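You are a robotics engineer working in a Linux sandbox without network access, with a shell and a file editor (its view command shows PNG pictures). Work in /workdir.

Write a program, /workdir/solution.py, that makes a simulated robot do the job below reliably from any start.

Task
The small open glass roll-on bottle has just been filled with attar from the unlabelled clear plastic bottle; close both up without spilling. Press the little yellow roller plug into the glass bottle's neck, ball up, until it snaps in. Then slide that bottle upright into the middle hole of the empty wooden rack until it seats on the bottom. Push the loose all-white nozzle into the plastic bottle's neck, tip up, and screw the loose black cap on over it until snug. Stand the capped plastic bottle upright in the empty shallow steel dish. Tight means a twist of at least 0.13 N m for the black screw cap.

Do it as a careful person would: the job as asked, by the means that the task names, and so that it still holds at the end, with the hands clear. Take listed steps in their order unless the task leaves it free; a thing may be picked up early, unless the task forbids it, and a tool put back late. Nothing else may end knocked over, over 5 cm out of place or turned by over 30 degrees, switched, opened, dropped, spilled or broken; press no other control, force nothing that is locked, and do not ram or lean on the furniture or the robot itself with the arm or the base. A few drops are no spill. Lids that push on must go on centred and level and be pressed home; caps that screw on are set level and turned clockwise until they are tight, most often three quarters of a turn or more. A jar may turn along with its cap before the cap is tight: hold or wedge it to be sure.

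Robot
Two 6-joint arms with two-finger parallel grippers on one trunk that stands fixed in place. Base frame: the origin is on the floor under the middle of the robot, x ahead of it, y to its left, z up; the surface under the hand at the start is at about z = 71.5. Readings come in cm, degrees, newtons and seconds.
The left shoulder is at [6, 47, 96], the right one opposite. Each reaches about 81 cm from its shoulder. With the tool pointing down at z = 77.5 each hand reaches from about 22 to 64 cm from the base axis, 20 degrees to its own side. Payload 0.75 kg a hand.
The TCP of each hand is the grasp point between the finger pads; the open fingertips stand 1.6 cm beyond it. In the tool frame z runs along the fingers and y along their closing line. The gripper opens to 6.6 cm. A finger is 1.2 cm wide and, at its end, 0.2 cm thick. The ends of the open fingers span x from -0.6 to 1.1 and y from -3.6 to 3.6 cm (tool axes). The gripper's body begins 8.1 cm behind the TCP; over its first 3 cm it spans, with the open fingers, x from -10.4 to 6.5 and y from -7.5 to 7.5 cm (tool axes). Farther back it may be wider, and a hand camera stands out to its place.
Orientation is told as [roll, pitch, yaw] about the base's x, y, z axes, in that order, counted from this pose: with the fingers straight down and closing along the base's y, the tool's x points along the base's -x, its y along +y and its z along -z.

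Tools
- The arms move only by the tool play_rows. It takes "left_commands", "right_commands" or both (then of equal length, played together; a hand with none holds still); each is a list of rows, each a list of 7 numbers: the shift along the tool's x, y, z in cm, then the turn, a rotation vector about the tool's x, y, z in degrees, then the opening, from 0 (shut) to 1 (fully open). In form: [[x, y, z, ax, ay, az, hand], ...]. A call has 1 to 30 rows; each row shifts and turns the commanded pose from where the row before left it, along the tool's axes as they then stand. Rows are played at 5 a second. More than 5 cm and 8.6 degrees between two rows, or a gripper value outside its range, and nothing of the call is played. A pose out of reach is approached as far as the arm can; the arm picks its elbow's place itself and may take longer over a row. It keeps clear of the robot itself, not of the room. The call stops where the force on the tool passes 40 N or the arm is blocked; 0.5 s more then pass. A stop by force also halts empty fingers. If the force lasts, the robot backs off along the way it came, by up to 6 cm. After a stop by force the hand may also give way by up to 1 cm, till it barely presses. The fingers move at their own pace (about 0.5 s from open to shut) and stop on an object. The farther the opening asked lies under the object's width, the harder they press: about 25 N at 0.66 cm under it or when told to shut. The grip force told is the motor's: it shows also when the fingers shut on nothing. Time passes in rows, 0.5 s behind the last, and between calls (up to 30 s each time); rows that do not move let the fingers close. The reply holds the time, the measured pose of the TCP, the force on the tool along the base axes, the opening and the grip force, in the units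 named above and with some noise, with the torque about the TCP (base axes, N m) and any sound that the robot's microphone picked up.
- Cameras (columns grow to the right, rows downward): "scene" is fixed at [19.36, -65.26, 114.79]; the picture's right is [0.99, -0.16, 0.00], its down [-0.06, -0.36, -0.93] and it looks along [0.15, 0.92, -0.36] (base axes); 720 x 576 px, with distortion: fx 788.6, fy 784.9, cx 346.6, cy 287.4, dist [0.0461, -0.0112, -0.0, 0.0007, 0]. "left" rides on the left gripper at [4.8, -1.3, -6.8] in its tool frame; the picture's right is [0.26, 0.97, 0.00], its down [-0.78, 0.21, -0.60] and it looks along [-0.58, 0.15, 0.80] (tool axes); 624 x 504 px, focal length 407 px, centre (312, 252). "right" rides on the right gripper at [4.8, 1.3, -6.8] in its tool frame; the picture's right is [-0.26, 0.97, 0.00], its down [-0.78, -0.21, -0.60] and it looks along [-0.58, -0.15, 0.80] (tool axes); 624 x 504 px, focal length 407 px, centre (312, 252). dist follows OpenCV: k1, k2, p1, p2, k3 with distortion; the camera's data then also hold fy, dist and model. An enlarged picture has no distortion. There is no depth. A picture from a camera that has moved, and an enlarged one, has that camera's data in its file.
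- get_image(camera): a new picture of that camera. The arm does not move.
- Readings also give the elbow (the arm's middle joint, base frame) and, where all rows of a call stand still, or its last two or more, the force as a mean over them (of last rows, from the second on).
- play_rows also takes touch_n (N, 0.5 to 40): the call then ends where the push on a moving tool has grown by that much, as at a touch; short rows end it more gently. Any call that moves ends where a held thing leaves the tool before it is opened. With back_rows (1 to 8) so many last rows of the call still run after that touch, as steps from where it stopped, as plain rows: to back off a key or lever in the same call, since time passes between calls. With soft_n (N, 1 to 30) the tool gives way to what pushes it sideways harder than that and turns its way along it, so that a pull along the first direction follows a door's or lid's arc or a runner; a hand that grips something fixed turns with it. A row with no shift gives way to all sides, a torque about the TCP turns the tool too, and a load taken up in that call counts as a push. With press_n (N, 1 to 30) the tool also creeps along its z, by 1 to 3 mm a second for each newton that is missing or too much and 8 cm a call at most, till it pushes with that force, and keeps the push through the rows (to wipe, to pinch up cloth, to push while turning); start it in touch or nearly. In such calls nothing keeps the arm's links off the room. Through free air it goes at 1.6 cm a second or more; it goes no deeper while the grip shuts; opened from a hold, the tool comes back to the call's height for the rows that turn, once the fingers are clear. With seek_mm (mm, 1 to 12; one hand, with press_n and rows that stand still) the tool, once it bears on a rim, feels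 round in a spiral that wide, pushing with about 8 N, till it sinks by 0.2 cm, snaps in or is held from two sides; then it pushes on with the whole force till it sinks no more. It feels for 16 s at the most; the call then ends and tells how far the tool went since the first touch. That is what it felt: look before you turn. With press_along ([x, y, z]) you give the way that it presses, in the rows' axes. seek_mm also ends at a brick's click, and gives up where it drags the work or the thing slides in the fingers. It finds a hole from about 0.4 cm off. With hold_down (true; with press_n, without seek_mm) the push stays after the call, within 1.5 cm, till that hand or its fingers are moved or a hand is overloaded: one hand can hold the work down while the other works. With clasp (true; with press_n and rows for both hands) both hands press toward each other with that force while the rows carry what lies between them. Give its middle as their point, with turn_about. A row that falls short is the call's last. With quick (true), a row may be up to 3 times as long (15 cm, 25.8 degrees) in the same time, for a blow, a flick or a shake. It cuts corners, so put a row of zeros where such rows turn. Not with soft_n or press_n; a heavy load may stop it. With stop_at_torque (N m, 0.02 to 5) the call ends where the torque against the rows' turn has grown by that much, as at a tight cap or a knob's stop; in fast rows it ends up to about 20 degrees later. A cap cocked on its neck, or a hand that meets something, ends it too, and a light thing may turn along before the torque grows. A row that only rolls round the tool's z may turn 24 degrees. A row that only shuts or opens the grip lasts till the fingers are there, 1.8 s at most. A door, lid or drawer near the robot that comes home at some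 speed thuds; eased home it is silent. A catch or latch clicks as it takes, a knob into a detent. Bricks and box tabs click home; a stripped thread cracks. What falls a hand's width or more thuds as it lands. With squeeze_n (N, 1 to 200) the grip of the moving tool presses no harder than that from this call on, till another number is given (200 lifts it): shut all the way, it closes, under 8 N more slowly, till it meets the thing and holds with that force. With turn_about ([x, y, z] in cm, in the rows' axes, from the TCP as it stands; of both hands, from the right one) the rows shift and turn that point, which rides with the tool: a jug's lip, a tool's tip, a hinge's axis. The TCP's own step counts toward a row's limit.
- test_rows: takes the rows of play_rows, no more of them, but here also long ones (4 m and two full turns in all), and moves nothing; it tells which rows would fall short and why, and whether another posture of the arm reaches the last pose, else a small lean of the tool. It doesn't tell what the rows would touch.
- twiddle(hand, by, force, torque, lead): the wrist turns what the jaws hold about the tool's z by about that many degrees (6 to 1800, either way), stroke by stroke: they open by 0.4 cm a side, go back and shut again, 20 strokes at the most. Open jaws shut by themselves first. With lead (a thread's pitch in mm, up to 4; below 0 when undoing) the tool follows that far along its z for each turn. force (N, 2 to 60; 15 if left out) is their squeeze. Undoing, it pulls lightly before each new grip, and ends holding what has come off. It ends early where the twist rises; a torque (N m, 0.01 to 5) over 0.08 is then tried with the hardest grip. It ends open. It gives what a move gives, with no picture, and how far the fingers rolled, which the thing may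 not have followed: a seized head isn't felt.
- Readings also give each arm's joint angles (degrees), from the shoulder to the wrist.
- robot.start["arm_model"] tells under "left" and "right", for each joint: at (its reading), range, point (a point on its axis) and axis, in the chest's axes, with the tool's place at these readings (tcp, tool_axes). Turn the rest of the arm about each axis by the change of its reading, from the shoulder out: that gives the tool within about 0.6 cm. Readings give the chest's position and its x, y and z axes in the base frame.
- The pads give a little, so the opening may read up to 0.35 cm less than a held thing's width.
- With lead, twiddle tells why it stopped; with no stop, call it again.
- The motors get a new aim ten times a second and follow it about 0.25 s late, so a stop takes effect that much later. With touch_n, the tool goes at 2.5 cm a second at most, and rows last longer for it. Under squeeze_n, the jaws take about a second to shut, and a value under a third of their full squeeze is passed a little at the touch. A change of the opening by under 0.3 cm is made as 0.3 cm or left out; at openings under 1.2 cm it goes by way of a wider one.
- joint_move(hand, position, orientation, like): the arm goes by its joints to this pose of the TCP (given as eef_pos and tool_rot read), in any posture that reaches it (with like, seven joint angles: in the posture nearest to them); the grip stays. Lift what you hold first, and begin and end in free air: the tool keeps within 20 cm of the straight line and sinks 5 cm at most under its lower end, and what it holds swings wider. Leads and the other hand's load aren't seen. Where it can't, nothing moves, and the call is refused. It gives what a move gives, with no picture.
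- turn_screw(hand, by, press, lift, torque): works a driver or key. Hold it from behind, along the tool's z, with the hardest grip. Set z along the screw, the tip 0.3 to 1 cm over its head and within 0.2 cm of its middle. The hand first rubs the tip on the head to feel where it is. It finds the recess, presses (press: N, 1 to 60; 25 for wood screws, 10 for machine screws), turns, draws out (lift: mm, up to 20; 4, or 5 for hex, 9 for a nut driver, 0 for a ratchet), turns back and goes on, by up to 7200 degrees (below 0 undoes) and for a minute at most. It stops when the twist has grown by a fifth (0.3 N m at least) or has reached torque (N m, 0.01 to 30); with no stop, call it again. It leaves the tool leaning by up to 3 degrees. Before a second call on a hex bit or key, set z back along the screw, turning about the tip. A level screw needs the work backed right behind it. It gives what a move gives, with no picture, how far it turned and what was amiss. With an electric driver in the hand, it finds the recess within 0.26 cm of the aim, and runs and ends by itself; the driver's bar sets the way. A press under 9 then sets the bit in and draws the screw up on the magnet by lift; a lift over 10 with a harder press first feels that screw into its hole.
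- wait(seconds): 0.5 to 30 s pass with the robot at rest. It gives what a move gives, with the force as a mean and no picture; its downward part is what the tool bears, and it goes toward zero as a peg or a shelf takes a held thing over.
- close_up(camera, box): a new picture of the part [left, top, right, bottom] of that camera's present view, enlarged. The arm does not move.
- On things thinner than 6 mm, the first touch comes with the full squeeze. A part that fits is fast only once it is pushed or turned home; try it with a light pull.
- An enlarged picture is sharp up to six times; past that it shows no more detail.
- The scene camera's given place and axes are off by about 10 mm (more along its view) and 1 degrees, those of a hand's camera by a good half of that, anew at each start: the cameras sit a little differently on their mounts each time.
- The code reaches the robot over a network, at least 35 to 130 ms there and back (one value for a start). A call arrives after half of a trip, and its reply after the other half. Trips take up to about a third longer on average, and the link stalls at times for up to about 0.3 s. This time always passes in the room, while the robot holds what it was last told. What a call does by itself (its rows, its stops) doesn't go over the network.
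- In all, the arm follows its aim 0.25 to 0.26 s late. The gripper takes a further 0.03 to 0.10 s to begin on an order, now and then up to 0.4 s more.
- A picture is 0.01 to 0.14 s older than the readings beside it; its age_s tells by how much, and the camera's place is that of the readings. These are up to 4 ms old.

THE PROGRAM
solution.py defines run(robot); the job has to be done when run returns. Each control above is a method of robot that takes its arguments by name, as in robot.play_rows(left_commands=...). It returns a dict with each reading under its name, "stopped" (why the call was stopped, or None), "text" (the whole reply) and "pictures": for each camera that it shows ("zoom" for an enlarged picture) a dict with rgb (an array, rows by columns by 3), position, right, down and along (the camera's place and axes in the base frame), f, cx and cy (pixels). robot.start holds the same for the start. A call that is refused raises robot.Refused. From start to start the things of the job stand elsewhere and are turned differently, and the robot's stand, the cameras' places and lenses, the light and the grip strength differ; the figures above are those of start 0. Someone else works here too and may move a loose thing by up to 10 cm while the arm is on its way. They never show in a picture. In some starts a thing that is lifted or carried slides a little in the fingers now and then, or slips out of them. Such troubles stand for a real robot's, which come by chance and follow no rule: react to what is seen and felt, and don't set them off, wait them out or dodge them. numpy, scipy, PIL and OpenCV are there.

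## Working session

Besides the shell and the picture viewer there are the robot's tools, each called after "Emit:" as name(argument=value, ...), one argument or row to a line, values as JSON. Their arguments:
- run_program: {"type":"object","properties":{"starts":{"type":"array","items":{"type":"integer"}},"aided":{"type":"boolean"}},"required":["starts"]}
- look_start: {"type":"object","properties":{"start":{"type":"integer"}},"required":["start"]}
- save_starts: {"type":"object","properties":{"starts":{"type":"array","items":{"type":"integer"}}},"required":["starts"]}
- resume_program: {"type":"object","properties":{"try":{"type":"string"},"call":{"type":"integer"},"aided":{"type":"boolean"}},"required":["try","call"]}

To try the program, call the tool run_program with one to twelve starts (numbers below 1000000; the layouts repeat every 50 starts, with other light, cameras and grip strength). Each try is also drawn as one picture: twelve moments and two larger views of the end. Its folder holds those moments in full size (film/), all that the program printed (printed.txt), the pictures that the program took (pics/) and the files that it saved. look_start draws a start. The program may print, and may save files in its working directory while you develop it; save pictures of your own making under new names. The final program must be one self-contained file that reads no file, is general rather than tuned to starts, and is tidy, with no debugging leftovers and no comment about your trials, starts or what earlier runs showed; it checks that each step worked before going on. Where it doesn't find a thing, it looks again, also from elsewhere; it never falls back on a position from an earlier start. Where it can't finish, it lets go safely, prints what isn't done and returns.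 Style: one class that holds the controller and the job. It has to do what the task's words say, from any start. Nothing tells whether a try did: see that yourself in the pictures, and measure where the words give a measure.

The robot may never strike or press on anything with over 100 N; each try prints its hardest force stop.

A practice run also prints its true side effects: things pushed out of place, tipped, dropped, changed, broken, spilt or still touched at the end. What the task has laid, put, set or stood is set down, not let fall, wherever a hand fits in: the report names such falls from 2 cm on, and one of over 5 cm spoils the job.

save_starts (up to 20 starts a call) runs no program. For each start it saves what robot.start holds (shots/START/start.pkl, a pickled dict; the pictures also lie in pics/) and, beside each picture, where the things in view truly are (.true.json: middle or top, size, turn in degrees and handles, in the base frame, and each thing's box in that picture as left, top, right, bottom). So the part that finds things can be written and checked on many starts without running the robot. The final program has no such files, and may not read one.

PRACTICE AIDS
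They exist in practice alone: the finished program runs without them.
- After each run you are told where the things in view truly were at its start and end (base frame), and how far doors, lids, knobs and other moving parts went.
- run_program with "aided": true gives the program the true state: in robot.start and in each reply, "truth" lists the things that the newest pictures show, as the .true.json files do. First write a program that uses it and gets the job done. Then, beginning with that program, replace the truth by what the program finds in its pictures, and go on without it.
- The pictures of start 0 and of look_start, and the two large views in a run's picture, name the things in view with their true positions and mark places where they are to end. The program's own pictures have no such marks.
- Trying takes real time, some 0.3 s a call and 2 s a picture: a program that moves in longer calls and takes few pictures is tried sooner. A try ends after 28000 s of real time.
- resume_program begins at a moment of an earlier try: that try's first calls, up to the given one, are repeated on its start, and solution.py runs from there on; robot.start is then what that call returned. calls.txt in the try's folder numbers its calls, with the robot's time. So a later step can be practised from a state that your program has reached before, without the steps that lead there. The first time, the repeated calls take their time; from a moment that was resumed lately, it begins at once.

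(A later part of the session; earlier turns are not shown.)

```bash
cd /workdir && ls && wc -l src/p*.py && cat src/p1_geometry.py src/p2_vision.py
```

```text
__pycache__
build.sh
dev
layouts.json
m1.png
m2.png
mont.py
pics
runs
shots
show.sh
solution.py
src
start0
sum.sh
tab.py
  196 src/p1_geometry.py
  405 src/p2_vision.py
  194 src/p3_control.py
  137 src/p4_looking.py
  358 src/p5_handling.py
  130 src/p6_job.py
 1420 total
"""Closes a roll-on bottle and a plastic bottle and puts both away. Lengths in cm, angles in radians."""
import itertools
from types import SimpleNamespace

import cv2
import numpy as np
from scipy.spatial.transform import Rotation

DEG = np.pi / 180
UP = np.array([0.0, 0.0, 1.0])
TABLE = 71.5
CRUISE = 13.0  # height over the table at which the hand and its load pass over everything
LOW = 1.2  # and at which a load is carried where the way is free

# ---------------------------------------------------------------- the arms

JOINTS = [0, 1, 3, 4, 5, 6]  # the joints of the readings that move
DOWN = np.diag([-1.0, 1.0, -1.0])  # the tool's axes at zero roll, pitch and yaw
TIP = np.array([0.31, 0.0, 1.68])  # between the fingertips, in the tool frame
PADS = np.array([0.31, 0.0, 0.9])  # between the pads
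WRIST = np.array([0.0, 0.0, -20.0])
REACH, STRETCH = 55.5, 58.0  # from shoulder to wrist: for fine work, and at the most
FULL_OPENING = 6.6
LAG = np.array([0.0, -1.3, -0.35, 0.0, 0.0, 0.0]) * DEG  # command minus reading, midway in the friction
SLACK = np.array([0.1, 1.1, 0.3, 0.2, 0.2, 0.22]) * DEG  # how far a command must lead to beat the friction
JERK = np.array([0.06, 0.13, 0.2, 0.1, 0.12, 0.12]) * DEG  # scatter of a joint's small step
STIFFNESS = np.array([150.0, 160.0, 290.0, 45.0, 48.0, 80.0])  # N m / rad
# Likely size of an arm's errors: joint zeros, sag per N m, base shift and turn, camera shift and turn, fingers.
ERRORS = np.r_[[2 * DEG] * 6, np.array([0.01, 0.1, 0.1, 0.5, 0.5, 0.5]) * DEG, [0.5] * 3, [0.5 * DEG] * 3,
               [0.5] * 3, [0.5 * DEG] * 3, [0.08] * 3]


def rotation(vector):
    return cv2.Rodrigues(np.asarray(vector, float))[0]


def rotation_vector(matrix):
    return Rotation.from_matrix(matrix).as_rotvec()


def orthonormal(columns):
    left, _, right = np.linalg.svd(np.array(columns, float).T)
    return left @ right


def wrap(angle):
    return (angle + np.pi) % (2 * np.pi) - np.pi


def heading(vector):
    return np.arctan2(vector[..., 1], vector[..., 0])


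def over(place, height):
    """The point at this height over a place on the table."""
    return np.array([place[0], place[1], TABLE + height])


def apart(one, other):
    return np.hypot(one[0] - other[0], one[1] - other[1])


def attitude(yaw, lean=0.0):
    """Tool axes for fingers that point down and lean forward, in the direction of the yaw."""
    return rotation(UP * yaw) @ rotation([0, -lean, 0]) @ DOWN


def side_grip(foot):
    """For the left hand round the plastic bottle: the place of its pads, its way back, and its axes."""
    return over(foot, 5.7), attitude(-95 * DEG)[:, 0], attitude(-95 * DEG, 78 * DEG)


def yaw_of(axes):
    return np.arctan2(-axes[0, 1], axes[1, 1])


def lean_of(axes):
    return np.arctan2(-axes[2, 0], -axes[2, 2])


def bearing(arm, point):
    return heading(np.asarray(point)[:2] - arm.shoulder[:2])


def make_arm(start, name):
    model, picture = start["arm_model"][name], start["pictures"][name]
    chest = np.array(start["chest position"])
    points, spindles = np.array(model["point"])[JOINTS] + chest, np.array(model["axis"])[JOINTS]
    tcp, axes = np.array(model["tcp"]) + chest, orthonormal(model["tool_axes"])
    zero = np.array(model["at"])[JOINTS] * DEG
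    return SimpleNamespace(
        name=name, side=np.sign(points[1, 1]), shoulder=points[1], points=points, tcp=tcp, axes=axes, zero=zero,
        spindles=spindles / np.linalg.norm(spindles, axis=1)[:, None], limits=np.array(model["range"])[JOINTS] * DEG,
        eye=axes.T @ (picture["position"] - tcp), sight=axes.T @ camera_axes(picture),
        lens=np.array([picture["f"], picture["cx"], picture["cy"]]), size=np.array(picture["rgb"].shape[1::-1]),
        errors=np.zeros(len(ERRORS)), joints=zero.copy(), command=zero.copy(), lag=LAG.copy(),
        opening=FULL_OPENING, load=None, hold=None, origin=None)


def spindle(arm):
    """The point between the fingertips that is nearest to the wrist's axis."""
    return np.array([np.clip(-arm.errors[24], -0.02, 0.3), 0.0, TIP[2]])


def camera_axes(picture):
    return orthonormal([picture["right"], picture["down"], picture["along"]])


def chain(arm, joints):
    """The TCP and the tool's axes as the motors tell them, with a point on each joint and its axis."""
    turn, shift, points, spindles = np.eye(3), np.zeros(3), np.empty((6, 3)), np.empty((6, 3))
    for i, angle in enumerate(joints - arm.zero):
        points[i], spindles[i] = turn @ arm.points[i] + shift, turn @ arm.spindles[i]
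        turn = turn @ rotation(arm.spindles[i] * angle)
        shift = points[i] - turn @ arm.points[i]
    return turn @ arm.tcp + shift, turn @ arm.axes, points, spindles


def jacobian(arm, joints, tip):
    tcp, axes, points, spindles = chain(arm, joints)
    return np.vstack([np.cross(spindles, tcp + axes @ tip - points).T, spindles.T])


def weight_torques(arm, joints):
    """Roughly what the arm's own weight asks of each joint, in N m."""
    tcp, axes, points, spindles = chain(arm, joints)
    masses = ((1, (points[1] + points[2]) / 2, 8.0), (3, (points[2] + points[4]) / 2, 8.0),
              (4, points[4] + axes[:, 2] * 7, 8.0), (5, tcp + axes @ [-6, 0, -10], 2.0))
    return sum(weight / 100 * (np.cross(centre - points, -UP) * spindles).sum(1) * (np.arange(6) <= joint)
               for joint, centre, weight in masses)


def flange(arm, joints, errors, torques=None):
    """Where the tool frame truly is, given the arm's errors."""
    torques = weight_torques(arm, joints) if torques is None else torques
    tcp, axes = chain(arm, joints + errors[:6] + errors[6:12] * torques)[:2]
    turn = rotation(errors[15:18])
    return turn @ (tcp - arm.shoulder) + arm.shoulder + errors[12:15], turn @ axes


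def tool_pose(arm, joints, tip):
    """True place of a point that rides with the fingers, and the tool's true axes."""
    tcp, axes = flange(arm, joints, arm.errors)
    return tcp + axes @ (tip + arm.errors[24:27]), axes


def camera_pose(arm, joints, errors, torques=None):
    tcp, axes = flange(arm, joints, errors, torques)
    return tcp + axes @ (arm.eye + errors[18:21]), axes @ rotation(errors[21:24]) @ arm.sight


def solve(arm, point, axes, joints, tip=None):
    """Joint readings that bring the tip truly to a pose (without a tip: that read as this TCP), and the miss."""
    scale = np.array([1, 1, 1, 20, 20, 20])
    for _ in range(40):
        now, turn = chain(arm, joints)[:2] if tip is None else tool_pose(arm, joints, tip)
        miss = np.r_[point - now, rotation_vector(axes @ turn.T)] * scale
        if np.abs(miss).max() < 1e-3:
            break
        slopes = jacobian(arm, joints, np.zeros(3) if tip is None else tip) * scale[:, None]
        step = np.linalg.solve(slopes.T @ slopes + 0.01 * np.eye(6), slopes.T @ miss)
        joints = joints + step * min(1.0, 0.3 / np.abs(step).max())
    return joints, np.linalg.norm(miss)


def posture(arm, point, axes, tip):
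    """Joint readings for a pose, with the elbow up as at the start and the wrist bent as the fingers point."""
    joints, was, now = arm.zero.copy(), bearing(arm, arm.tcp), bearing(arm, point)
    joints[0] += (now - was) * np.sign(arm.spindles[0, 2])
    joints[5] += (wrap(yaw_of(axes) - now) - wrap(yaw_of(arm.axes) - was)) * np.sign(arm.spindles[5, 2])
    joints[4] *= 1 if axes[2, 2] < -0.5 else -0.7
    return solve(arm, point, axes, joints, tip)[0]


def at_ease(arm, joints, margin):
    """Whether the joints are this far from their ends, and the wrist twice as far from straight."""
    return np.abs(joints[:, None] - arm.limits).min() > margin and abs(joints[4]) > 2 * margin and all(
        (arm.limits[:, 0] < joints) & (joints < arm.limits[:, 1]))


def line(arm, joints, point, axes, tip, pace, margin=4 * DEG):
    """Joint readings that take the tip straight to a pose, so many cm a step; None if the arm can't."""
    start, start_axes = tool_pose(arm, joints, tip)
    yaws = [bearing(arm, p) + wrap(yaw_of(a) - bearing(arm, p)) for p, a in ((start, start_axes), (point, axes))]
    first, last = (rotation(-UP * yaw) @ a for yaw, a in zip(yaws, (start_axes, axes)))
    lean = rotation_vector(last @ first.T)
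    swing = np.hypot(np.linalg.norm(lean), yaws[1] - yaws[0])
    count, path = int(max(np.linalg.norm(point - start) / pace, swing / (7 * DEG))) + 1, [joints]
    for share in np.arange(1, count + 1) / count:
        turn = rotation(UP * np.interp(share, [0, 1], yaws)) @ rotation(lean * share) @ first
        joints, miss = solve(arm, start + (point - start) * share, turn, joints, tip)
        if miss > 0.5 or not at_ease(arm, joints, margin) and at_ease(arm, path[0], margin):
            return None
        path.append(joints)



# ---------------------------------------------------------------- the things

# profile: (radius, height) from foot to top.
# blob, to search by: (channel, height, inner radius, outer radius, full contrast between the two).
# rings, to measure by: (radius, height, first and last degree from the side that faces the camera, channel).
# The channels are those in which the inside is the brighter.
# looks, to tell how a part lies: cylinders of (radius, bottom, top, colour).
# grip: the fingertips' height; width: what the jaws then read; seat: the foot's height when home on its bottle;
# rim: the height at which the next part meets it.
SHAPES = {
    "rack": dict(
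        profile=[(3.2, 0), (3.2, 3.1)], spread=3.6 * np.arange(-2, 3), floor=0.8, hole=2.2),
    "dish": dict(
        profile=[(4.0, 0), (5.0, 1.7)], blob=("blue", 0.7, 3.4, 6.2, 1.0), floor=0.4,
        rings=[(4.95, 1.7, 0, 360, "pale")]),
    "plug": dict(
        profile=[(0.48, 0), (0.62, 0.8), (0.53, 1.2), (0.2, 1.6)], blob=("yellow", 1.0, 0.3, 1.6, 0.5),
        rings=[(0.62, 0.77, -96, 96, "yellow"), (0.43, 1.35, 130, 230, "green")],
        looks=[(0.48, 0, 0.72, "white"), (0.62, 0.72, 0.82, "yellow"), (0.52, 0.82, 1.3, "yellow"),
               (0.33, 1.3, 1.55, "white")],
        grip=1.07, width=0.86, seat=5.83, rim=1.6),
    "nozzle": dict(
        profile=[(0.92, 0), (1.0, 1.27), (0.25, 2.15)], blob=("blue", 1.1, 0.6, 2.2, 0.9),
        rings=[(0.99, 1.27, 80, 280, "blue"), (0.92, 0.02, -50, 50, "pale")],
        looks=[(0.92, 0, 1.07, "white"), (1.0, 1.07, 1.27, "white"), (0.28, 1.27, 2.15, "white")],
        grip=1.55, width=0.52, seat=8.07, rim=1.27),
    "cap": dict(
        profile=[(1.29, 0), (1.29, 2.6)], blob=("black", 1.3, 0.6, 3.1, 0.6),
        rings=[(1.27, 2.57, 60, 300, "black"), (1.28, 0.02, -60, 60, "-blue")],
        looks=[(1.1, 0, 0, "hollow"), (1.29, 0, 2.6, "black")],
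        grip=1.1, width=2.44, seat=7.95, rim=2.6),
    "plastic bottle": dict(
        profile=[(2.3, 0), (2.3, 7.0), (1.3, 9.15)], blob=("blue", 7.95, 1.08, 3.6, 0.5),
        rings=[(1.185, 7.95, -70, 70, "white"), (0.985, 7.9, 120, 240, "-white")],
        grip=8.1, width=2.1, rim=9.15),
    "glass bottle": dict(
        profile=[(0.9, 0), (0.9, 5.2), (0.67, 6.6)], blob=("pale", 5.8, 0.4, 1.7, 0.2),
        rings=[(0.665, 6.57, 100, 260, "blue"), (0.505, 6.6, 0, 360, "-blue")],
        grip=4.0, width=1.7, rim=6.6),
}
CIRCLE = np.array([[np.cos(angle), np.sin(angle), 0] for angle in np.arange(16) * np.pi / 8])
# The corners of a finger in the tool frame, with y counted from its pad: four at the tip, four at the root.
FINGER = np.array([[0.8, 0.17, 1.69], [0.81, 0, 1.69], [-0.18, 0, 1.675], [-0.18, 0.17, 1.675],
                   [1.62, 1.965, -2.4], [1.62, 0.4, -2.4], [-1.66, 0.4, -2.4], [-1.66, 1.965, -2.4]])


def make_thing(name):
    return SimpleNamespace(**{"name": name, "foot": None, "axis": UP, "yaw": 0.0, "spread": [0.0], "looks": [],
                              **SHAPES[name]})


def height_of(thing):
    return thing.profile[-1][1]


def top_of(thing):
    """The height of a thing's top over the table."""
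    return thing.foot[2] - TABLE + height_of(thing)


def opening_for(thing):
    return thing.width + 2.0


def mark_of(thing):
    """The point on a thing's axis that its rings lie round."""
    return UP * np.mean([ring[1] for ring in thing.rings])


def crown(bottle, part):
    """From now on a bottle is known by the part that sits on it."""
    bottle.profile = bottle.profile + [(radius, height + part.seat) for radius, height in part.profile]
    bottle.rings = [(radius, height + part.seat, *rest) for radius, height, *rest in part.rings]
    bottle.blob = (part.blob[0], part.blob[1] + part.seat, *part.blob[2:])
    bottle.rim = part.seat + part.rim
    if part.width > bottle.width:
        bottle.grip, bottle.width = part.seat + part.grip, part.width


def upright(thing):
    return thing.axis[2] > 0.9


def lying(part, axis):
    """The rims of a part's cylinders when it rests with its axis so, and its middle, from the table under that."""
    across = rotation(UP * heading(axis)) @ rotation([0, np.arccos(np.clip(axis[2], -1, 1)), 0])
    rims = np.array([np.vstack([radius * CIRCLE + UP * (height - height_of(part) / 2) for height in ends])
                     for radius, *ends, _ in part.looks]) @ across.T
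    middle = -UP * rims[..., 2].min()
    return rims + middle, middle


def lay(part, foot, axis):
    """Note how a part rests on the table. One that has fallen over is gripped round its middle."""
    part.foot, part.axis = foot, axis
    part.grip, part.width = SHAPES[part.name]["grip"], SHAPES[part.name]["width"]
    if not upright(part):
        part.grip, part.width = max(lying(part, axis)[1][2] - 0.25, 0.45), 2 * max(part.profile)[0] - 0.2


def pillars(thing):
    """A thing as upright cylinders: x, y and z of the top, and the radius."""
    return np.array([np.r_[thing.foot + rotation(UP * thing.yaw) @ [along, 0, height], radius]
                     for along in thing.spread for radius, height in thing.profile])


def holes(rack):
    return np.array([rack.foot + rotation(UP * rack.yaw) @ [along, 0, height_of(rack)] for along in rack.spread])


# ---------------------------------------------------------------- pictures

CELL = 0.2
PLAN = np.stack(np.meshgrid(np.arange(14, 72, CELL), np.arange(-44, 44, CELL)), -1)  # the table that is searched


def make_view(arm, picture, opening):
    few = picture["rgb"][::6, ::6].reshape(-1, 3).astype(np.float32)
    wood = few[(few[:, 0] > 1.25 * few[:, 2]) & (few[:, 0] > 1.15 * few[:, 1]) & (few[:, 2] > 0.35 * few[:, 0] + 8)]
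    return refresh(SimpleNamespace(
        arm=arm, joints=arm.joints.copy(), torques=weight_torques(arm, arm.joints), opening=opening, sightings=[],
        rgb=picture["rgb"], wood=np.median(wood if len(wood) > 200 else few, axis=0), focal=picture["f"],
        centre=np.array([picture["cx"], picture["cy"]]) - 0.5))


def refresh(view):
    """Place a view by what is now known of its arm's errors, and mask the fingers."""
    view.eye, view.axes = camera_pose(view.arm, view.joints, view.arm.errors, view.torques)
    view.clear = np.ones(view.rgb.shape[:2], np.float32)
    for side in (-1, 1):
        corners = finger_corners(view, side, view.arm.errors)
        corners[4:] += 0.7 * (corners[4:] - corners[:4])
        hide(view.clear, pixels(view, corners), 0.008 * view.focal)
    return view


def finger_corners(view, side, errors):
    tcp, axes = flange(view.arm, view.joints, errors, view.torques)
    return tcp + ((FINGER + [0, view.opening / 2, 0]) * [1, side, 1] + errors[24:27]) @ axes.T


def hide(mask, corners, margin):
    hull = cv2.convexHull(np.clip(corners, -3e4, 3e4).astype(np.int32))
    cv2.fillPoly(mask, [hull], 0)
    cv2.polylines(mask, [hull], True, 0, max(1, int(2 * margin)))


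def cover(view, things):
    """A copy of a view's mask that leaves out these things too."""
    mask = view.clear.copy()
    for thing in things:
        hide(mask, pixels(view, np.vstack([pillar[:3] + pillar[3] * CIRCLE for pillar in pillars(thing)])), 3)
    return mask


def pixels(view, points):
    rays = (points - view.eye) @ view.axes
    return view.centre + view.focal * rays[..., :2] / np.maximum(rays[..., 2:], 0.5)


def trace_back(view, pixel, z):
    ray = view.axes @ np.r_[(pixel - view.centre) / view.focal, 1]
    return view.eye + ray * (z - view.eye[2]) / ray[2]


def sample(image, places):
    return cv2.remap(image, places.astype(np.float32), None, cv2.INTER_LINEAR)


def channel(view, name, blur, window=np.s_[:, :]):
    """One feature of a picture's colours, with the table's colour as the unit. A leading minus turns it round."""
    if name.startswith("-"):
        return -channel(view, name[1:], blur, window)
    rgb = cv2.GaussianBlur(view.rgb[window].astype(np.float32), (0, 0), blur)
    red, green, blue = np.moveaxis(rgb / view.wood, -1, 0)
    return {"blue": lambda: blue, "green": lambda: green, "black": lambda: blue - 2 * red,
            "yellow": lambda: 2 * green - red - blue, "pale": lambda: 3 * (blue - red) / (red + blue + 0.2),
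            "white": lambda: np.maximum(rgb.min(2) - 150, 0) / 50}[name]()


# ---------------------------------------------------------------- outlines
# An outline is a list of strokes: (points along a line, channel), brighter on the left as the camera sees it.


def ring_outline(view, rings, foot):
    strokes = []
    for radius, height, first, last, name in rings:
        angles = heading(view.eye - foot) + np.arange(first, last + 1, 6) * DEG
        strokes.append((foot + np.c_[radius * np.cos(angles), radius * np.sin(angles), height + 0 * angles], name))
    return strokes


def hole_outline(rack, middle, yaw):
    corners = rack.hole / 2 * np.array([[1, 1, 0], [-1, 1, 0], [-1, -1, 0], [1, -1, 0]]) @ rotation(UP * yaw).T
    return [(middle + np.linspace(one, other, 13)[1:-1], "-green")
            for one, other in zip(corners, np.roll(corners, -1, axis=0))]


def finger_outline(view, side):
    corners = finger_corners(view, side, view.arm.errors)
    corners[4:] = corners[:4] + 0.4 * (corners[4:] - corners[:4])
    edge = corners[[4, 0, 1, 2, 6][::side]]
    return [(np.linspace(one, other, 4 + int(10 * np.linalg.norm(other - one))), "-green")
            for one, other in zip(edge, edge[1:])]


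def match(view, outline, reach):
    """Shift an outline by up to so many cm till it lies on the picture's edges.
    Returns the shift in pixels, how well it fits (0 to 1) and the share of it that is in sight."""
    scale = view.focal / np.linalg.norm(outline[0][0][0] - view.eye)
    lines = [pixels(view, points) for points, _ in outline]
    spots = np.vstack([(line[1:] + line[:-1]) / 2 for line in lines])
    lefts = np.vstack([np.diff(line, axis=0)[:, ::-1] * [1, -1] for line in lines])
    lefts /= np.linalg.norm(lefts, axis=1)[:, None] + 1e-9
    names = np.concatenate([[name] * (len(points) - 1) for points, name in outline])
    shift, reach, coarse = np.zeros(2), reach * scale, np.clip(0.03 * scale, 1.0, 3.5)
    corner = np.maximum(spots.min(0) - reach - 20, 0).astype(int)
    end = np.minimum(spots.max(0) + reach + 20, view.arm.size).astype(int)
    if np.any(end - corner < 20):
        return shift, 0.0, 0.0
    window, best = np.s_[corner[1]:end[1], corner[0]:end[0]], 0.0
    for blur, step in ((coarse, max(coarse, reach / 80)), (1.0, 0.3 * coarse), (1.0, 0.08 * coarse)):
        steps = step * np.arange(-int(reach / step), int(reach / step) + 1)
        shifts = shift + np.stack(np.meshgrid(steps, steps), -1).reshape(-1, 1, 2)
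        seen, fits = sample(view.clear, spots + shift[None, None])[0] > 0.99, np.zeros(len(shifts))
        for name in set(names[seen]):
            image, part = channel(view, name, blur, window), seen & (names == name)
            places, across = spots[part] + shifts - corner, lefts[part] * blur
            rise = sample(image, places + across) - sample(image, places - across)
            fits += (rise / (np.abs(rise) + 0.15)).sum(1) / seen.sum()
        shift, reach, best = shifts[fits.argmax(), 0] if seen.any() else shift, 1.3 * step, max(best, fits.max())
    return shift, best, seen.mean()


def fit_rings(view, thing, foot, reach):
    """Where a thing's foot lies at this height, how well it fits there and the share of it in sight."""
    mark = mark_of(thing)
    for span in (reach, 0.1):
        shift, fit, share = match(view, ring_outline(view, thing.rings, foot), span)
        foot = trace_back(view, pixels(view, foot + mark) + shift, foot[2] + mark[2]) - mark
    return foot, fit, share


# ---------------------------------------------------------------- searching


def plan_view(view, image, height):
    """A picture as if seen straight from above, true for what lies at this height."""
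    return sample(image, pixels(view, np.dstack([PLAN, np.full(PLAN.shape[:2], TABLE + height)])))


def ring_kernel(radius):
    size = int(radius / CELL + 0.5)
    kernel = np.zeros((2 * size + 1,) * 2, np.uint8)
    kernel[tuple(np.rint(size + radius / CELL * CIRCLE[:, :2].T).astype(int))] = 1
    return kernel


def blob_map(view, clear, name, height, inner, outer):
    """How much brighter than its surroundings each place is, and where that can be told."""
    near = np.linalg.norm(PLAN - view.eye[:2], axis=-1) < 1.5 * (view.eye[2] - TABLE)
    seen = (near & (plan_view(view, clear, height) > 0.99)).astype(np.float32)
    plan = plan_view(view, channel(view, name, 1.5), height)
    core = cv2.filter2D(plan, -1, ring_kernel(inner) / ring_kernel(inner).sum())
    soft = cv2.blur(plan * seen, (5, 5)) / (cv2.blur(seen, (5, 5)) + 1e-3)
    around = cv2.dilate(soft * seen - 9 * (1 - seen), ring_kernel(outer))
    seen = cv2.erode(seen, ring_kernel(0.8 * inner + 0.4))
    return seen * (core - around), seen


def peaks(scores, count, spacing):
    scores, found = scores.copy(), []
    for _ in range(count):
        best = np.unravel_index(scores.argmax(), scores.shape)
        found.append((PLAN[best], scores[best]))
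        scores[np.linalg.norm(PLAN - PLAN[best], axis=-1) < spacing] = -9
    return found


def find_holes(view, rack):
    """The rack's holes from right to left, as a row of evenly spaced dark blobs; None unless all of them show."""
    scores = blob_map(view, view.clear, "-green", height_of(rack), 0.4, 1.8)[0]
    spots = np.array(sorted((place for place, score in peaks(scores, 12, 2.0) if score > 0.45), key=lambda p: p[1]))
    for one, other in itertools.combinations(spots, 2):
        gaps = np.linalg.norm(np.linspace(one, other, len(rack.spread))[:, None] - spots, axis=-1)
        if abs(apart(one, other) / np.ptp(rack.spread) - 1) < 0.2 and gaps.min(1).max() < 0.8:
            return np.array([over(spot, height_of(rack)) for spot in spots[gaps.argmin(1)]])
    return None


def find_thing(views, thing, others):
    """Where a thing stands out in most views and shows its outline, the others aside; None if nowhere."""
    votes, count = [], 2
    for view in views:
        scores, seen = blob_map(view, cover(view, others), *thing.blob[:4])
        votes.append(np.clip(scores / thing.blob[4], 0, 1))
        count = count + seen
    best, most = None, 0.04
    for place, score in peaks(cv2.blur((np.sum(votes, axis=0) - np.max(votes, axis=0)) / count, (3, 3)), 3, 3.0):
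        found = [fit_rings(view, thing, over(place, 0), 0.8) for view in views]
        found = sorted(([*foot, fit] for foot, fit, share in found if share > 0.6), key=lambda row: -row[3])
        if len(found) > 1:
            *foot, fit = np.median(found[:len(found) // 2 + 1], axis=0)
            if score * fit > most:
                best, most = np.array(foot), score * fit
    return best


def colours(view):
    """For each colour of the small parts, a picture that is 1 where it shows and -1 where it doesn't."""
    white, yellow, black, hollow = (np.clip((channel(view, name, 0.7) - level) / span, -1, 1) for name, level, span in (
        ("pale", 0.25, 0.2), ("yellow", 0.3, 0.2), ("black", -0.5, 0.2), ("-green", -0.15, 0.05)))
    return dict(white=white, yellow=yellow, black=black, hollow=black + np.maximum(2 * hollow, -0.5))


def fit_pose(views, thing, others):
    """The place under a part's middle and the axis with which its looks explain the views best."""
    cell, size, reach = 0.07, 48, 22
    steps = cell * np.arange(-size - reach, size + reach + 1)
    grid, plans = thing.foot + np.stack(np.meshgrid(steps, steps, 0), -1)[:, :, 0], []
    for view in views:
        places = pixels(view, grid)
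        seen = sample(cover(view, others), places)
        if sample(view.clear, places).mean() > 0.8 and apart(view.eye, thing.foot) < view.eye[2] - TABLE:
            plans.append((view.eye - thing.foot, {name: sample(image, places) * seen
                                                  for name, image in colours(view).items()}))
    best = 0.0, thing.foot, UP
    for tilt in np.array([0, 80, 90, 100, 115, 130, 145, 180]) * DEG:
        for turn in np.arange(0, 360, 10 if np.sin(tilt) > 0.1 else 360) * DEG:
            axis, scores = rotation(UP * turn) @ [np.sin(tilt), 0, np.cos(tilt)], np.zeros((2 * reach + 1,) * 2)
            rims = lying(thing, axis)[0]
            for eye, plan in plans:
                shadows = eye[:2] + (rims[..., :2] - eye[:2]) * eye[2] / (eye[2] - rims[..., 2:])
                stencil = np.full((2 * size + 1,) * 2, -1, np.float32)
                for i in np.argsort(rims.mean(1) @ eye):
                    corners = cv2.convexHull(np.rint(16 * (shadows[i] / cell + size)).astype(np.int32))
                    cv2.fillConvexPoly(stencil, corners, int(i), shift=4)
                for name in {look[3] for look in thing.looks}:
                    mask = np.isin(stencil, [i for i, look in enumerate(thing.looks) if look[3] == name])
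                    scores += cv2.matchTemplate(plan[name], mask.astype(np.float32), cv2.TM_CCORR)
            if scores.max() > best[0]:
                best = scores.max(), grid[size:, size:][np.unravel_index(scores.argmax(), scores.shape)], axis
    return best[1:]


# ---------------------------------------------------------------- calibration


def sight(view, name, offset, point, outline, reach, least=0.9):
    """Note where in a view a point of a thing lies, if its outline is there."""
    shift, fit, share = match(view, outline, reach)
    if fit > 0.35 and share > least:
        view.sightings.append((name, np.array(offset, float), pixels(view, point) + shift))


def sight_holes(view, rack, middles, reach):
    for along, middle in zip(rack.spread, middles):
        outline = hole_outline(rack, middle, heading(middles[-1] - middles[0]))
        sight(view, rack.name, [along, 0, height_of(rack)], middle, outline, reach, 0.65)


def sight_fingers(views, reach):
    """The fingers stand still in an arm's views, so a blend of the views shows them on a plain ground."""
    blend = SimpleNamespace(**vars(views[0]))
    blend.rgb, blend.clear = np.percentile([view.rgb for view in views], 70, axis=0), np.ones_like(blend.clear)
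    for side in (-1, 1):
        tip = finger_corners(blend, side, blend.arm.errors)[1]
        sight(blend, "finger", [0, side, 0], tip, finger_outline(blend, side), reach)


def calibrate(arms, views, things):
    """Fit the arms' errors and the things' places to all sightings. Returns the miss that few exceed, in pixels."""
    count = len(arms) * len(ERRORS)
    first = np.concatenate([arm.errors / ERRORS for arm in arms] + [np.r_[t.foot[:2], t.yaw] for t in things])

    def misses(values):
        for arm, errors in zip(arms, values[:count].reshape(len(arms), -1)):
            arm.errors = errors * ERRORS
        for thing, place in zip(things, values[count:].reshape(-1, 3)):
            thing.foot, thing.yaw = over(place, 0), place[2]
        frames = {thing.name: (thing.foot, rotation(UP * thing.yaw)) for thing in things}
        found = [values[:count], 0.1 * (values - first)[count:]]
        for view in filter(lambda view: view.sightings, views):
            view.eye, view.axes = camera_pose(view.arm, view.joints, view.arm.errors, view.torques)
            points = [finger_corners(view, offset[1], view.arm.errors)[1] if name == "finger"
                      else frames[name][0] + frames[name][1] @ offset for name, offset, _ in view.sightings]
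            found.append((pixels(view, np.array(points)) - [pixel for _, _, pixel in view.sightings]).ravel() / 0.5)
        return np.concatenate(found)

    values = first
    for _ in range(12):
        now = misses(values)
        slopes = np.array([misses(values + nudge) - now for nudge in 1e-5 * np.eye(len(values))]).T / 1e-5
        weights = 1 / (1 + (now / max(2.0, 4 * np.median(np.abs(now[len(values):])))) ** 2)
        weights[:len(values)] = 1
        step = np.linalg.solve(slopes.T * weights @ slopes, -slopes.T * weights @ now)
        values = values + step
        if np.abs(step).max() < 0.02:
            break
    left = misses(values)[len(values):]
    for view in views:
        refresh(view)
    return 0.5 * np.percentile(np.abs(left), 90)
```

```bash
cd /workdir && cat src/p3_control.py src/p4_looking.py
```

```text
# ---------------------------------------------------------------- the controller

# Views of a survey: the place looked at (from the rack), yaw and lean in degrees, the camera's height.
OUTLOOKS = {
    "right": [((-7, -12), 90, 0, 26), ((-10, -18), 0, 0, 28), ((-10, -20), -45, 0, 24), ((-7, -8), 50, 20, 26),
              ((-12, -12), 150, 0, 26), ((-18, -28), 40, -10, 30), ((-20, -12), 80, 0, 30), ((-20, -24), 120, 10, 26)],
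    "left": [((-5, -3), -45, -5, 34), ((-4, 2), -90, 0, 24), ((-7, 0), 0, 0, 28), ((-8, 2), 50, 0, 24),
             ((-6, 0), -45, 20, 26), ((-10, 0), -150, 0, 26), ((-20, -14), -70, 0, 32), ((-20, 0), -20, -10, 30),
             ((-20, -4), -120, 10, 26)],
}
# The hand as balls (x, y, z, radius) in the tool frame: a finger with y counted from its pad, and the rest,
# which takes in the camera's line of sight.
FINGER_BALLS = np.array([[0.3, 0.1, 1.2, 0.6], [0.15, 0.5, 0, 1.0], [0, 1.1, -1.5, 1.4], [0, 1.2, -3.0, 1.8],
                         [0, 1.0, -4.8, 2.5]])
BODY_BALLS = np.array([[x, y, -8.7, 2.1] for x in (-1.4, 1.4) for y in (-6.2, -3.1, 0, 3.1, 6.2)] + [
    [4.9, 1.3, -7.2, 2.4], [4.9, -1.3, -7.2, 2.4], [-4.5, 0, -11, 2.8], [-8.3, 0, -11, 2.8], [2.6, 0, -2.5, 0.8],
    [1.4, 0, 0, 0.5]])
SHELF = (17.8, 89.0)  # the arms keep off the robot's own shelf up to this x and z
BACK = (34.5, 6.5)  # and off what stands at the back: from this far behind the table's edge on, up to this height
LEANS = np.array([-40, 45]) * DEG  # how far the hand can lean back and forward with its fingertips on the table
TWIST = np.array([7, 14, 21, 14, 7, 0, -7, -14, -21, -14, -7, 0]) * DEG
CAUGHT = 0.3  # a part that has sunk so far into a mouth can't slide off it
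TIGHT = 0.35  # N m as the wrist reads it: the 0.13 that is asked, the joint's friction and a margin


class Trouble(Exception):
    """A step that can't be finished."""


class AttarJob:
    """Controller of both arms, and the job done with them."""

    def __init__(self, robot):
        self.robot, self.reply = robot, robot.start
        self.left, self.right = make_arm(robot.start, "left"), make_arm(robot.start, "right")
        self.arms = (self.right, self.left)
        self.things = [make_thing(name) for name in SHAPES]
        self.rack, self.dish, self.plug, self.nozzle, self.cap, self.plastic, self.glass = self.things
        self.loose = list(self.things)  # what is still to be looked for on the table
        self.edge = None  # the x of the table's front edge, at the most
        self.snaps = 0  # how many the microphone has heard

    # ------------------------------------------------------------ moving

    def read(self, reply):
        self.reply, self.snaps = reply, self.snaps + ("snap" in reply["text"])
        for arm in self.arms:
            axes = Rotation.from_euler("xyz", reply[arm.name + "_tool_rot"], degrees=True).as_matrix() @ DOWN
            guess = np.array(reply[arm.name + "_joint angles"])[JOINTS] * DEG
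            arm.joints = solve(arm, np.array(reply[arm.name + "_eef_pos"]), axes, guess)[0]
            if arm.load is not None:
                arm.load.foot = self.pose(arm, arm.hold)[0]

    def rest(self, seconds=0.5):
        self.read(self.robot.wait(seconds=seconds))

    def other(self, arm):
        return self.left if arm is self.right else self.right

    def width(self, arm):
        return self.reply[arm.name + "_grip_width"]

    def twist(self, arm):
        """The torque with which the wrist turns clockwise."""
        return -chain(arm, arm.joints)[1][:, 2] @ self.reply[arm.name + "_moment"]

    def pose(self, arm, tip=TIP):
        return tool_pose(arm, arm.joints, tip)

    def play(self, arm, commands, **options):
        """Send joint commands as rows. Returns whether all of them were played."""
        rows, (point, axes) = [], chain(arm, arm.command)[:2]
        for command in commands:
            goal, goal_axes = chain(arm, command)[:2]
            turn = rotation_vector(axes.T @ goal_axes)
            count = int(max(np.linalg.norm(goal - point) / 4.5, np.linalg.norm(turn) / (8.3 * DEG))) + 1
            for _ in range(count):
                rows.append(np.r_[axes.T @ (goal - point) / count, turn / count / DEG, arm.opening / FULL_OPENING])
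                axes = axes @ rotation(turn / count)
            point = goal
        for first in range(0, len(rows), 30):
            part = np.array(rows[first:first + 30]).tolist()
            self.read(self.robot.play_rows(**{arm.name + "_commands": part}, **options))
            if self.reply["stopped"] or "out of reach" in self.reply["text"]:
                arm.command, arm.lag = arm.joints.copy(), LAG.copy()
                return False
        arm.command = commands[-1].copy()
        return True

    def anchor(self, arm, joints=None):
        """Command joints outright, in free air; by default the present ones, as rows only add up, and drift."""
        command = (arm.joints if joints is None else joints) + LAG
        point, axes = chain(arm, command)[:2]
        angles = Rotation.from_matrix(axes @ DOWN.T).as_euler("xyz", degrees=True)
        try:
            self.read(self.robot.joint_move(hand=arm.name, position=point.tolist(), orientation=angles.tolist(),
                                            like=np.insert(command / DEG, 2, 0).tolist()))
        except self.robot.Refused:
            return False
        arm.command, arm.lag = arm.joints.copy() if self.reply["stopped"] else command, LAG.copy()
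        return not self.reply["stopped"]

    def move(self, arm, point, axes=None, tip=TIP, pace=3.5):
        """Take the tip along a straight line, so many cm a row, leading each joint by its friction."""
        path = line(arm, arm.joints, point, self.pose(arm)[1] if axes is None else axes, tip, pace)
        if path is None:
            raise Trouble(f"the {arm.name} hand can't reach {np.round(point).tolist()}")
        leads = arm.lag + SLACK * np.clip(np.diff(path, axis=0) / 1e-3, -1, 1)
        commands = list(path[1:] + leads)
        if self.play(arm, commands + commands[-1:] * (len(commands) > 2)):
            arm.lag += 0.6 * (arm.command - arm.joints - leads[-1])
        elif self.reply["stopped"] or np.linalg.norm(self.pose(arm, tip)[0] - point) > 3:
            self.check_hold(arm)
            raise Trouble(f"the {arm.name} hand was stopped on its way")

    def nudge(self, arm, step):
        """Turn some joints a little, and keep the others stuck where they are."""
        moving = np.abs(step) > 1e-6
        still = np.clip(arm.command - arm.joints - arm.lag, -0.6 * SLACK, 0.6 * SLACK)
        lead = arm.lag + np.where(moving, np.sign(step) * SLACK, still)
        if self.play(arm, [arm.joints + step + lead]):
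            arm.lag += np.where(moving, 0.6 * (arm.command - arm.joints - lead), 0)

    def settle(self, arm, point, axes, tip=TIP, across=0.05, height=0.1, tries=14, relax=False):
        """Creep up to a pose with as few joints as possible. Relaxed, no joint is left at the edge of its friction,
        where it would creep on."""
        scale, relaxed = 1 / np.array([across, across, height] + [1.5 * DEG] * 3), False
        for left in range(tries, -1, -1):
            now, turn = self.pose(arm, tip)
            miss = np.r_[point - now, rotation_vector(axes @ turn.T)] * scale
            there = np.hypot(*miss[:2]) < 1 and abs(miss[2]) < 1 and np.linalg.norm(miss[3:]) < 1
            if there and (relaxed or not relax) or not (left or relax):
                return
            if self.reply[arm.name + "_wrist_force"][2] > 20:
                raise Trouble(f"the {arm.name} hand bears on something")
            relaxed = there or not left
            if relaxed:
                self.play(arm, [arm.joints + arm.lag])
                continue
            slopes, choices = jacobian(arm, arm.joints, tip) * scale[:, None], []
            for chosen in itertools.product((0, 1), repeat=6):
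                step = np.linalg.lstsq(slopes * chosen, miss, rcond=None)[0] * chosen
                cost = np.sum((slopes @ step - miss) ** 2) + 0.25 * np.sum((slopes * chosen * JERK) ** 2)
                choices.append((cost if any(chosen) else np.inf, step))
            self.nudge(arm, min(choices, key=lambda choice: choice[0])[1])

    def ease(self, arm):
        """Stay in place and stop pressing."""
        self.play(arm, [arm.joints + arm.lag] * 2)

    def grip(self, arm, opening, squeeze=200):
        arm.opening = opening
        self.play(arm, [arm.command], squeeze_n=squeeze)
        return self.width(arm)

    def aim(self, arm, place, tip, sink, force=0.0, turn=0.0):
        """The joint command that brings the tip to a place near by, with the wrist turned, and bears down there:
        toward a point so many cm lower, and with about this force more. The stiff base and elbow stay as they are."""
        joints = arm.joints + np.eye(6)[5] * turn * np.sign(arm.spindles[5, 2])
        slopes, free = jacobian(arm, joints, tip), [1, 3, 4]
        joints[free] += np.linalg.solve(slopes[:3, free], place - tool_pose(arm, joints, tip)[0])
        joints[1] -= sink / slopes[2, 1]
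        lead = np.clip(slopes[2] / -10, -1, 1) * np.where(np.arange(6) == 1, 1, min(force / 6, 1))
        return joints + arm.lag + SLACK * lead - slopes[2] * force / 100 / STIFFNESS

    def roll(self, arm, angle, command=None, step=8 * DEG, **options):
        """Turn the wrist alone, counter-clockwise as seen from above."""
        command = arm.command if command is None else command
        turns = np.linspace(0, angle, int(abs(angle) / step) + 2) * np.sign(arm.spindles[5, 2])
        return self.play(arm, [command + np.eye(6)[5] * turn for turn in turns], **options)

    def rise(self, arm, height, tip=TIP):
        """See to it that the tip is at least this high over the table."""
        for _ in range(3):
            start = self.pose(arm, tip)[0]
            if start[2] < TABLE + height - 0.4:
                self.move(arm, over(start, height), tip=tip, pace=1.5)

    def travel(self, arm, point, axes, tip=TIP, height=CRUISE):
        """Rise to cruising height, cross over and come down to a pose."""
        pace = 3.5 if arm.load is None else 1.5
        self.rise(arm, height, tip)
        self.move(arm, np.r_[point[:2], max(point[2], TABLE + height)], axes, tip, pace)
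        if arm.load is None:
            self.anchor(arm)
        if point[2] < TABLE + height:
            self.move(arm, point, axes, tip, min(pace, 2))

    def park(self, arm):
        point = over([28, 42 * arm.side], 24)
        if apart(self.pose(arm)[0], point) > 3:
            self.travel(arm, point, attitude(0))

    # ------------------------------------------------------------ looking

    def snapshot(self, arm, point=None, span=None):
        """A picture from the hand at rest; given a point, an enlarged one of so many cm round it."""
        self.rest()
        if point is None:
            picture = self.robot.get_image(camera=arm.name)["pictures"][arm.name]
        else:
            eye, axes = camera_pose(arm, arm.joints, arm.errors)
            ray = (point - eye) @ axes
            half = np.clip(span / 2 * arm.lens[0] / np.linalg.norm(ray) / arm.size[1], 1 / 12, 1 / 2) * arm.size
            middle = np.clip(arm.lens[1:] + arm.lens[0] * ray[:2] / ray[2], half, arm.size - half)
            box = np.rint(np.r_[middle - half, middle + half]).astype(int).tolist()
            picture = self.robot.close_up(camera=arm.name, box=box)["pictures"]["zoom"]
        axes = camera_axes(picture) @ arm.sight.T
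        arm.joints = solve(arm, picture["position"] - axes @ arm.eye, axes, arm.joints)[0]
        return make_view(arm, picture, self.width(arm))

    def overlook(self, arm, place, yaw, lean, height):
        """A picture of a place on the table, with the camera at this height over it. Angles in degrees."""
        axes = attitude(yaw * DEG, lean * DEG)
        ray = axes @ arm.sight @ [0, -0.22, 1]
        eye = over(place, 0) + ray * height / ray[2]
        wrist = eye + axes @ (WRIST - arm.eye) - arm.shoulder
        eye[:2] -= wrist[:2] * max(0.0, 1 - np.sqrt(STRETCH ** 2 - wrist[2] ** 2) / np.hypot(*wrist[:2]))
        self.travel(arm, eye + axes @ (TIP - arm.eye), axes)
        return self.snapshot(arm)

    def find_rack(self, arm):
        """Look from one side after another till the rack's holes show."""
        for place, yaw in (((46, 4), 45), ((46, 8), 90), ((50, 8), 0), ((42, 14), 70), ((42, -10), 20)):
            view = self.overlook(arm, place, yaw, 0, 33)
            middles = find_holes(view, self.rack)
            if middles is not None:
                self.rack.foot, self.rack.yaw = over(middles[2], 0), heading(middles[-1] - middles[0])
                self.edge = self.rack.foot[0] - 30 if self.edge is None else self.edge
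                return view
        raise Trouble("the rack isn't to be seen")

    def survey(self):
        """Look over the table with both hands and find what is on it. Before anything is taken, calibrate too."""
        views, untouched = [], all(arm.origin is None for arm in self.arms)
        for arm, other in (self.arms, self.arms[::-1]):
            self.park(other)
            self.grip(arm, FULL_OPENING)
            if not views and self.rack in self.loose:
                views.append(self.find_rack(arm))
            views += [self.overlook(arm, self.rack.foot[:2] + offset, *pose) for offset, *pose in OUTLOOKS[arm.name]]
        if untouched:
            self.learn_errors(views)
        elif self.rack in self.loose:
            self.place_rack(views)
        self.take_stock(views, [thing for thing in self.loose if thing is not self.rack])
        for thing in self.loose:
            if thing.foot is None:
                raise Trouble(f"the {thing.name} isn't to be seen")
        for part in self.loose:
            if part.looks and not untouched:
                self.tell_pose(views, part)

    def take_stock(self, views, things):
        """Find one thing after another, leaving out those found. A bottle may stand in the rack or the dish."""
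        known = [self.rack]
        for thing in things:
            stands = [self.rack, self.dish] if thing in (self.glass, self.plastic) else []
            thing.foot = find_thing(views, thing, [other for other in known if other not in stands])
            known += [thing] * (thing.foot is not None)
        return known

    def tell_pose(self, views, part):
        others = [thing for thing in self.things if thing is not part and apart(thing.foot, part.foot) > 4]
        lay(part, *fit_pose(views, part, others))

    def learn_errors(self, views):
        """Calibrate on the rack's holes and the fingers, then on the opaque things as well."""
        own_views = [[view for view in views if view.arm is arm] for arm in self.arms]
        for view in views:
            view.arm.errors = np.zeros(len(ERRORS))
            middles = find_holes(refresh(view), self.rack)
            if middles is not None:
                sight_holes(view, self.rack, middles, 0.5)
        for own in own_views:
            sight_fingers(own, 1.3)
        calibrate(self.arms, views, [self.rack])
        marks = self.take_stock(views, [self.dish, self.plug, self.nozzle, self.cap])
        for reach in (1.2, 0.4):
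            for view in views:
                view.sightings.clear()
                sight_holes(view, self.rack, holes(self.rack), reach)
                for thing in marks[1:]:
                    outline = ring_outline(view, thing.rings, thing.foot)
                    sight(view, thing.name, mark_of(thing), thing.foot + mark_of(thing), outline, reach)
            for own in own_views:
                sight_fingers(own, 0.3)
            miss = calibrate(self.arms, views, marks)
        if miss > 1.0 or min(sum(len(view.sightings) for view in own) for own in own_views) < 30:
            raise Trouble("the pictures don't agree on where the arms are")

    def spot(self, arm, thing, reach, levels=()):
        """Correct a thing's place by up to so many cm, and choose among levels at which it may stand, from an
        enlarged picture. Returns whether it shows there."""
        view = self.snapshot(arm, thing.foot + mark_of(thing), 2 * (thing.rings[0][0] + reach) + 1.5)
        view.clear = cover(view, [other for other in self.things if top_of(other) > top_of(thing) + 1
                                  and apart(view.eye, other.foot) < apart(view.eye, thing.foot) + 2.5])
        feet = [over(thing.foot, level) for level in levels] or [thing.foot]
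        foot, fit, share = max((fit_rings(view, thing, foot, reach) for foot in feet), key=lambda found: found[1])
        if fit < 0.3 or share < 0.2:
            return False
        thing.foot = foot
        return True

    def measure(self, arm, thing, reach, levels=()):
        if not self.spot(arm, thing, reach, levels):
            raise Trouble(f"the {thing.name} isn't where it was")

    def inspect(self, arm, thing):
        """Look from above whether a thing still stands where it stood."""
        self.park(self.other(arm))
        self.grip(arm, FULL_OPENING)
        view = self.overlook(arm, thing.foot, bearing(arm, thing.foot) / DEG, 0, 26)
        if thing is self.rack:
            self.place_rack([view], 0.2)
        else:
            self.measure(arm, thing, 1.2)

    def place_rack(self, views, tolerance=0.0):
        """Correct the rack's place by those of its holes that show in these views."""
        feet = []
        for view in views:
            sight_holes(view, self.rack, holes(self.rack), 0.7)
            feet += [trace_back(view, pixel, TABLE + offset[2]) - rotation(UP * self.rack.yaw) @ offset
                     for _, offset, pixel in view.sightings]
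        if len(feet) < 2:
            raise Trouble("the rack isn't where it was")
        if apart(np.median(feet, axis=0), self.rack.foot) > tolerance:
            self.rack.foot = np.median(feet, axis=0)
```

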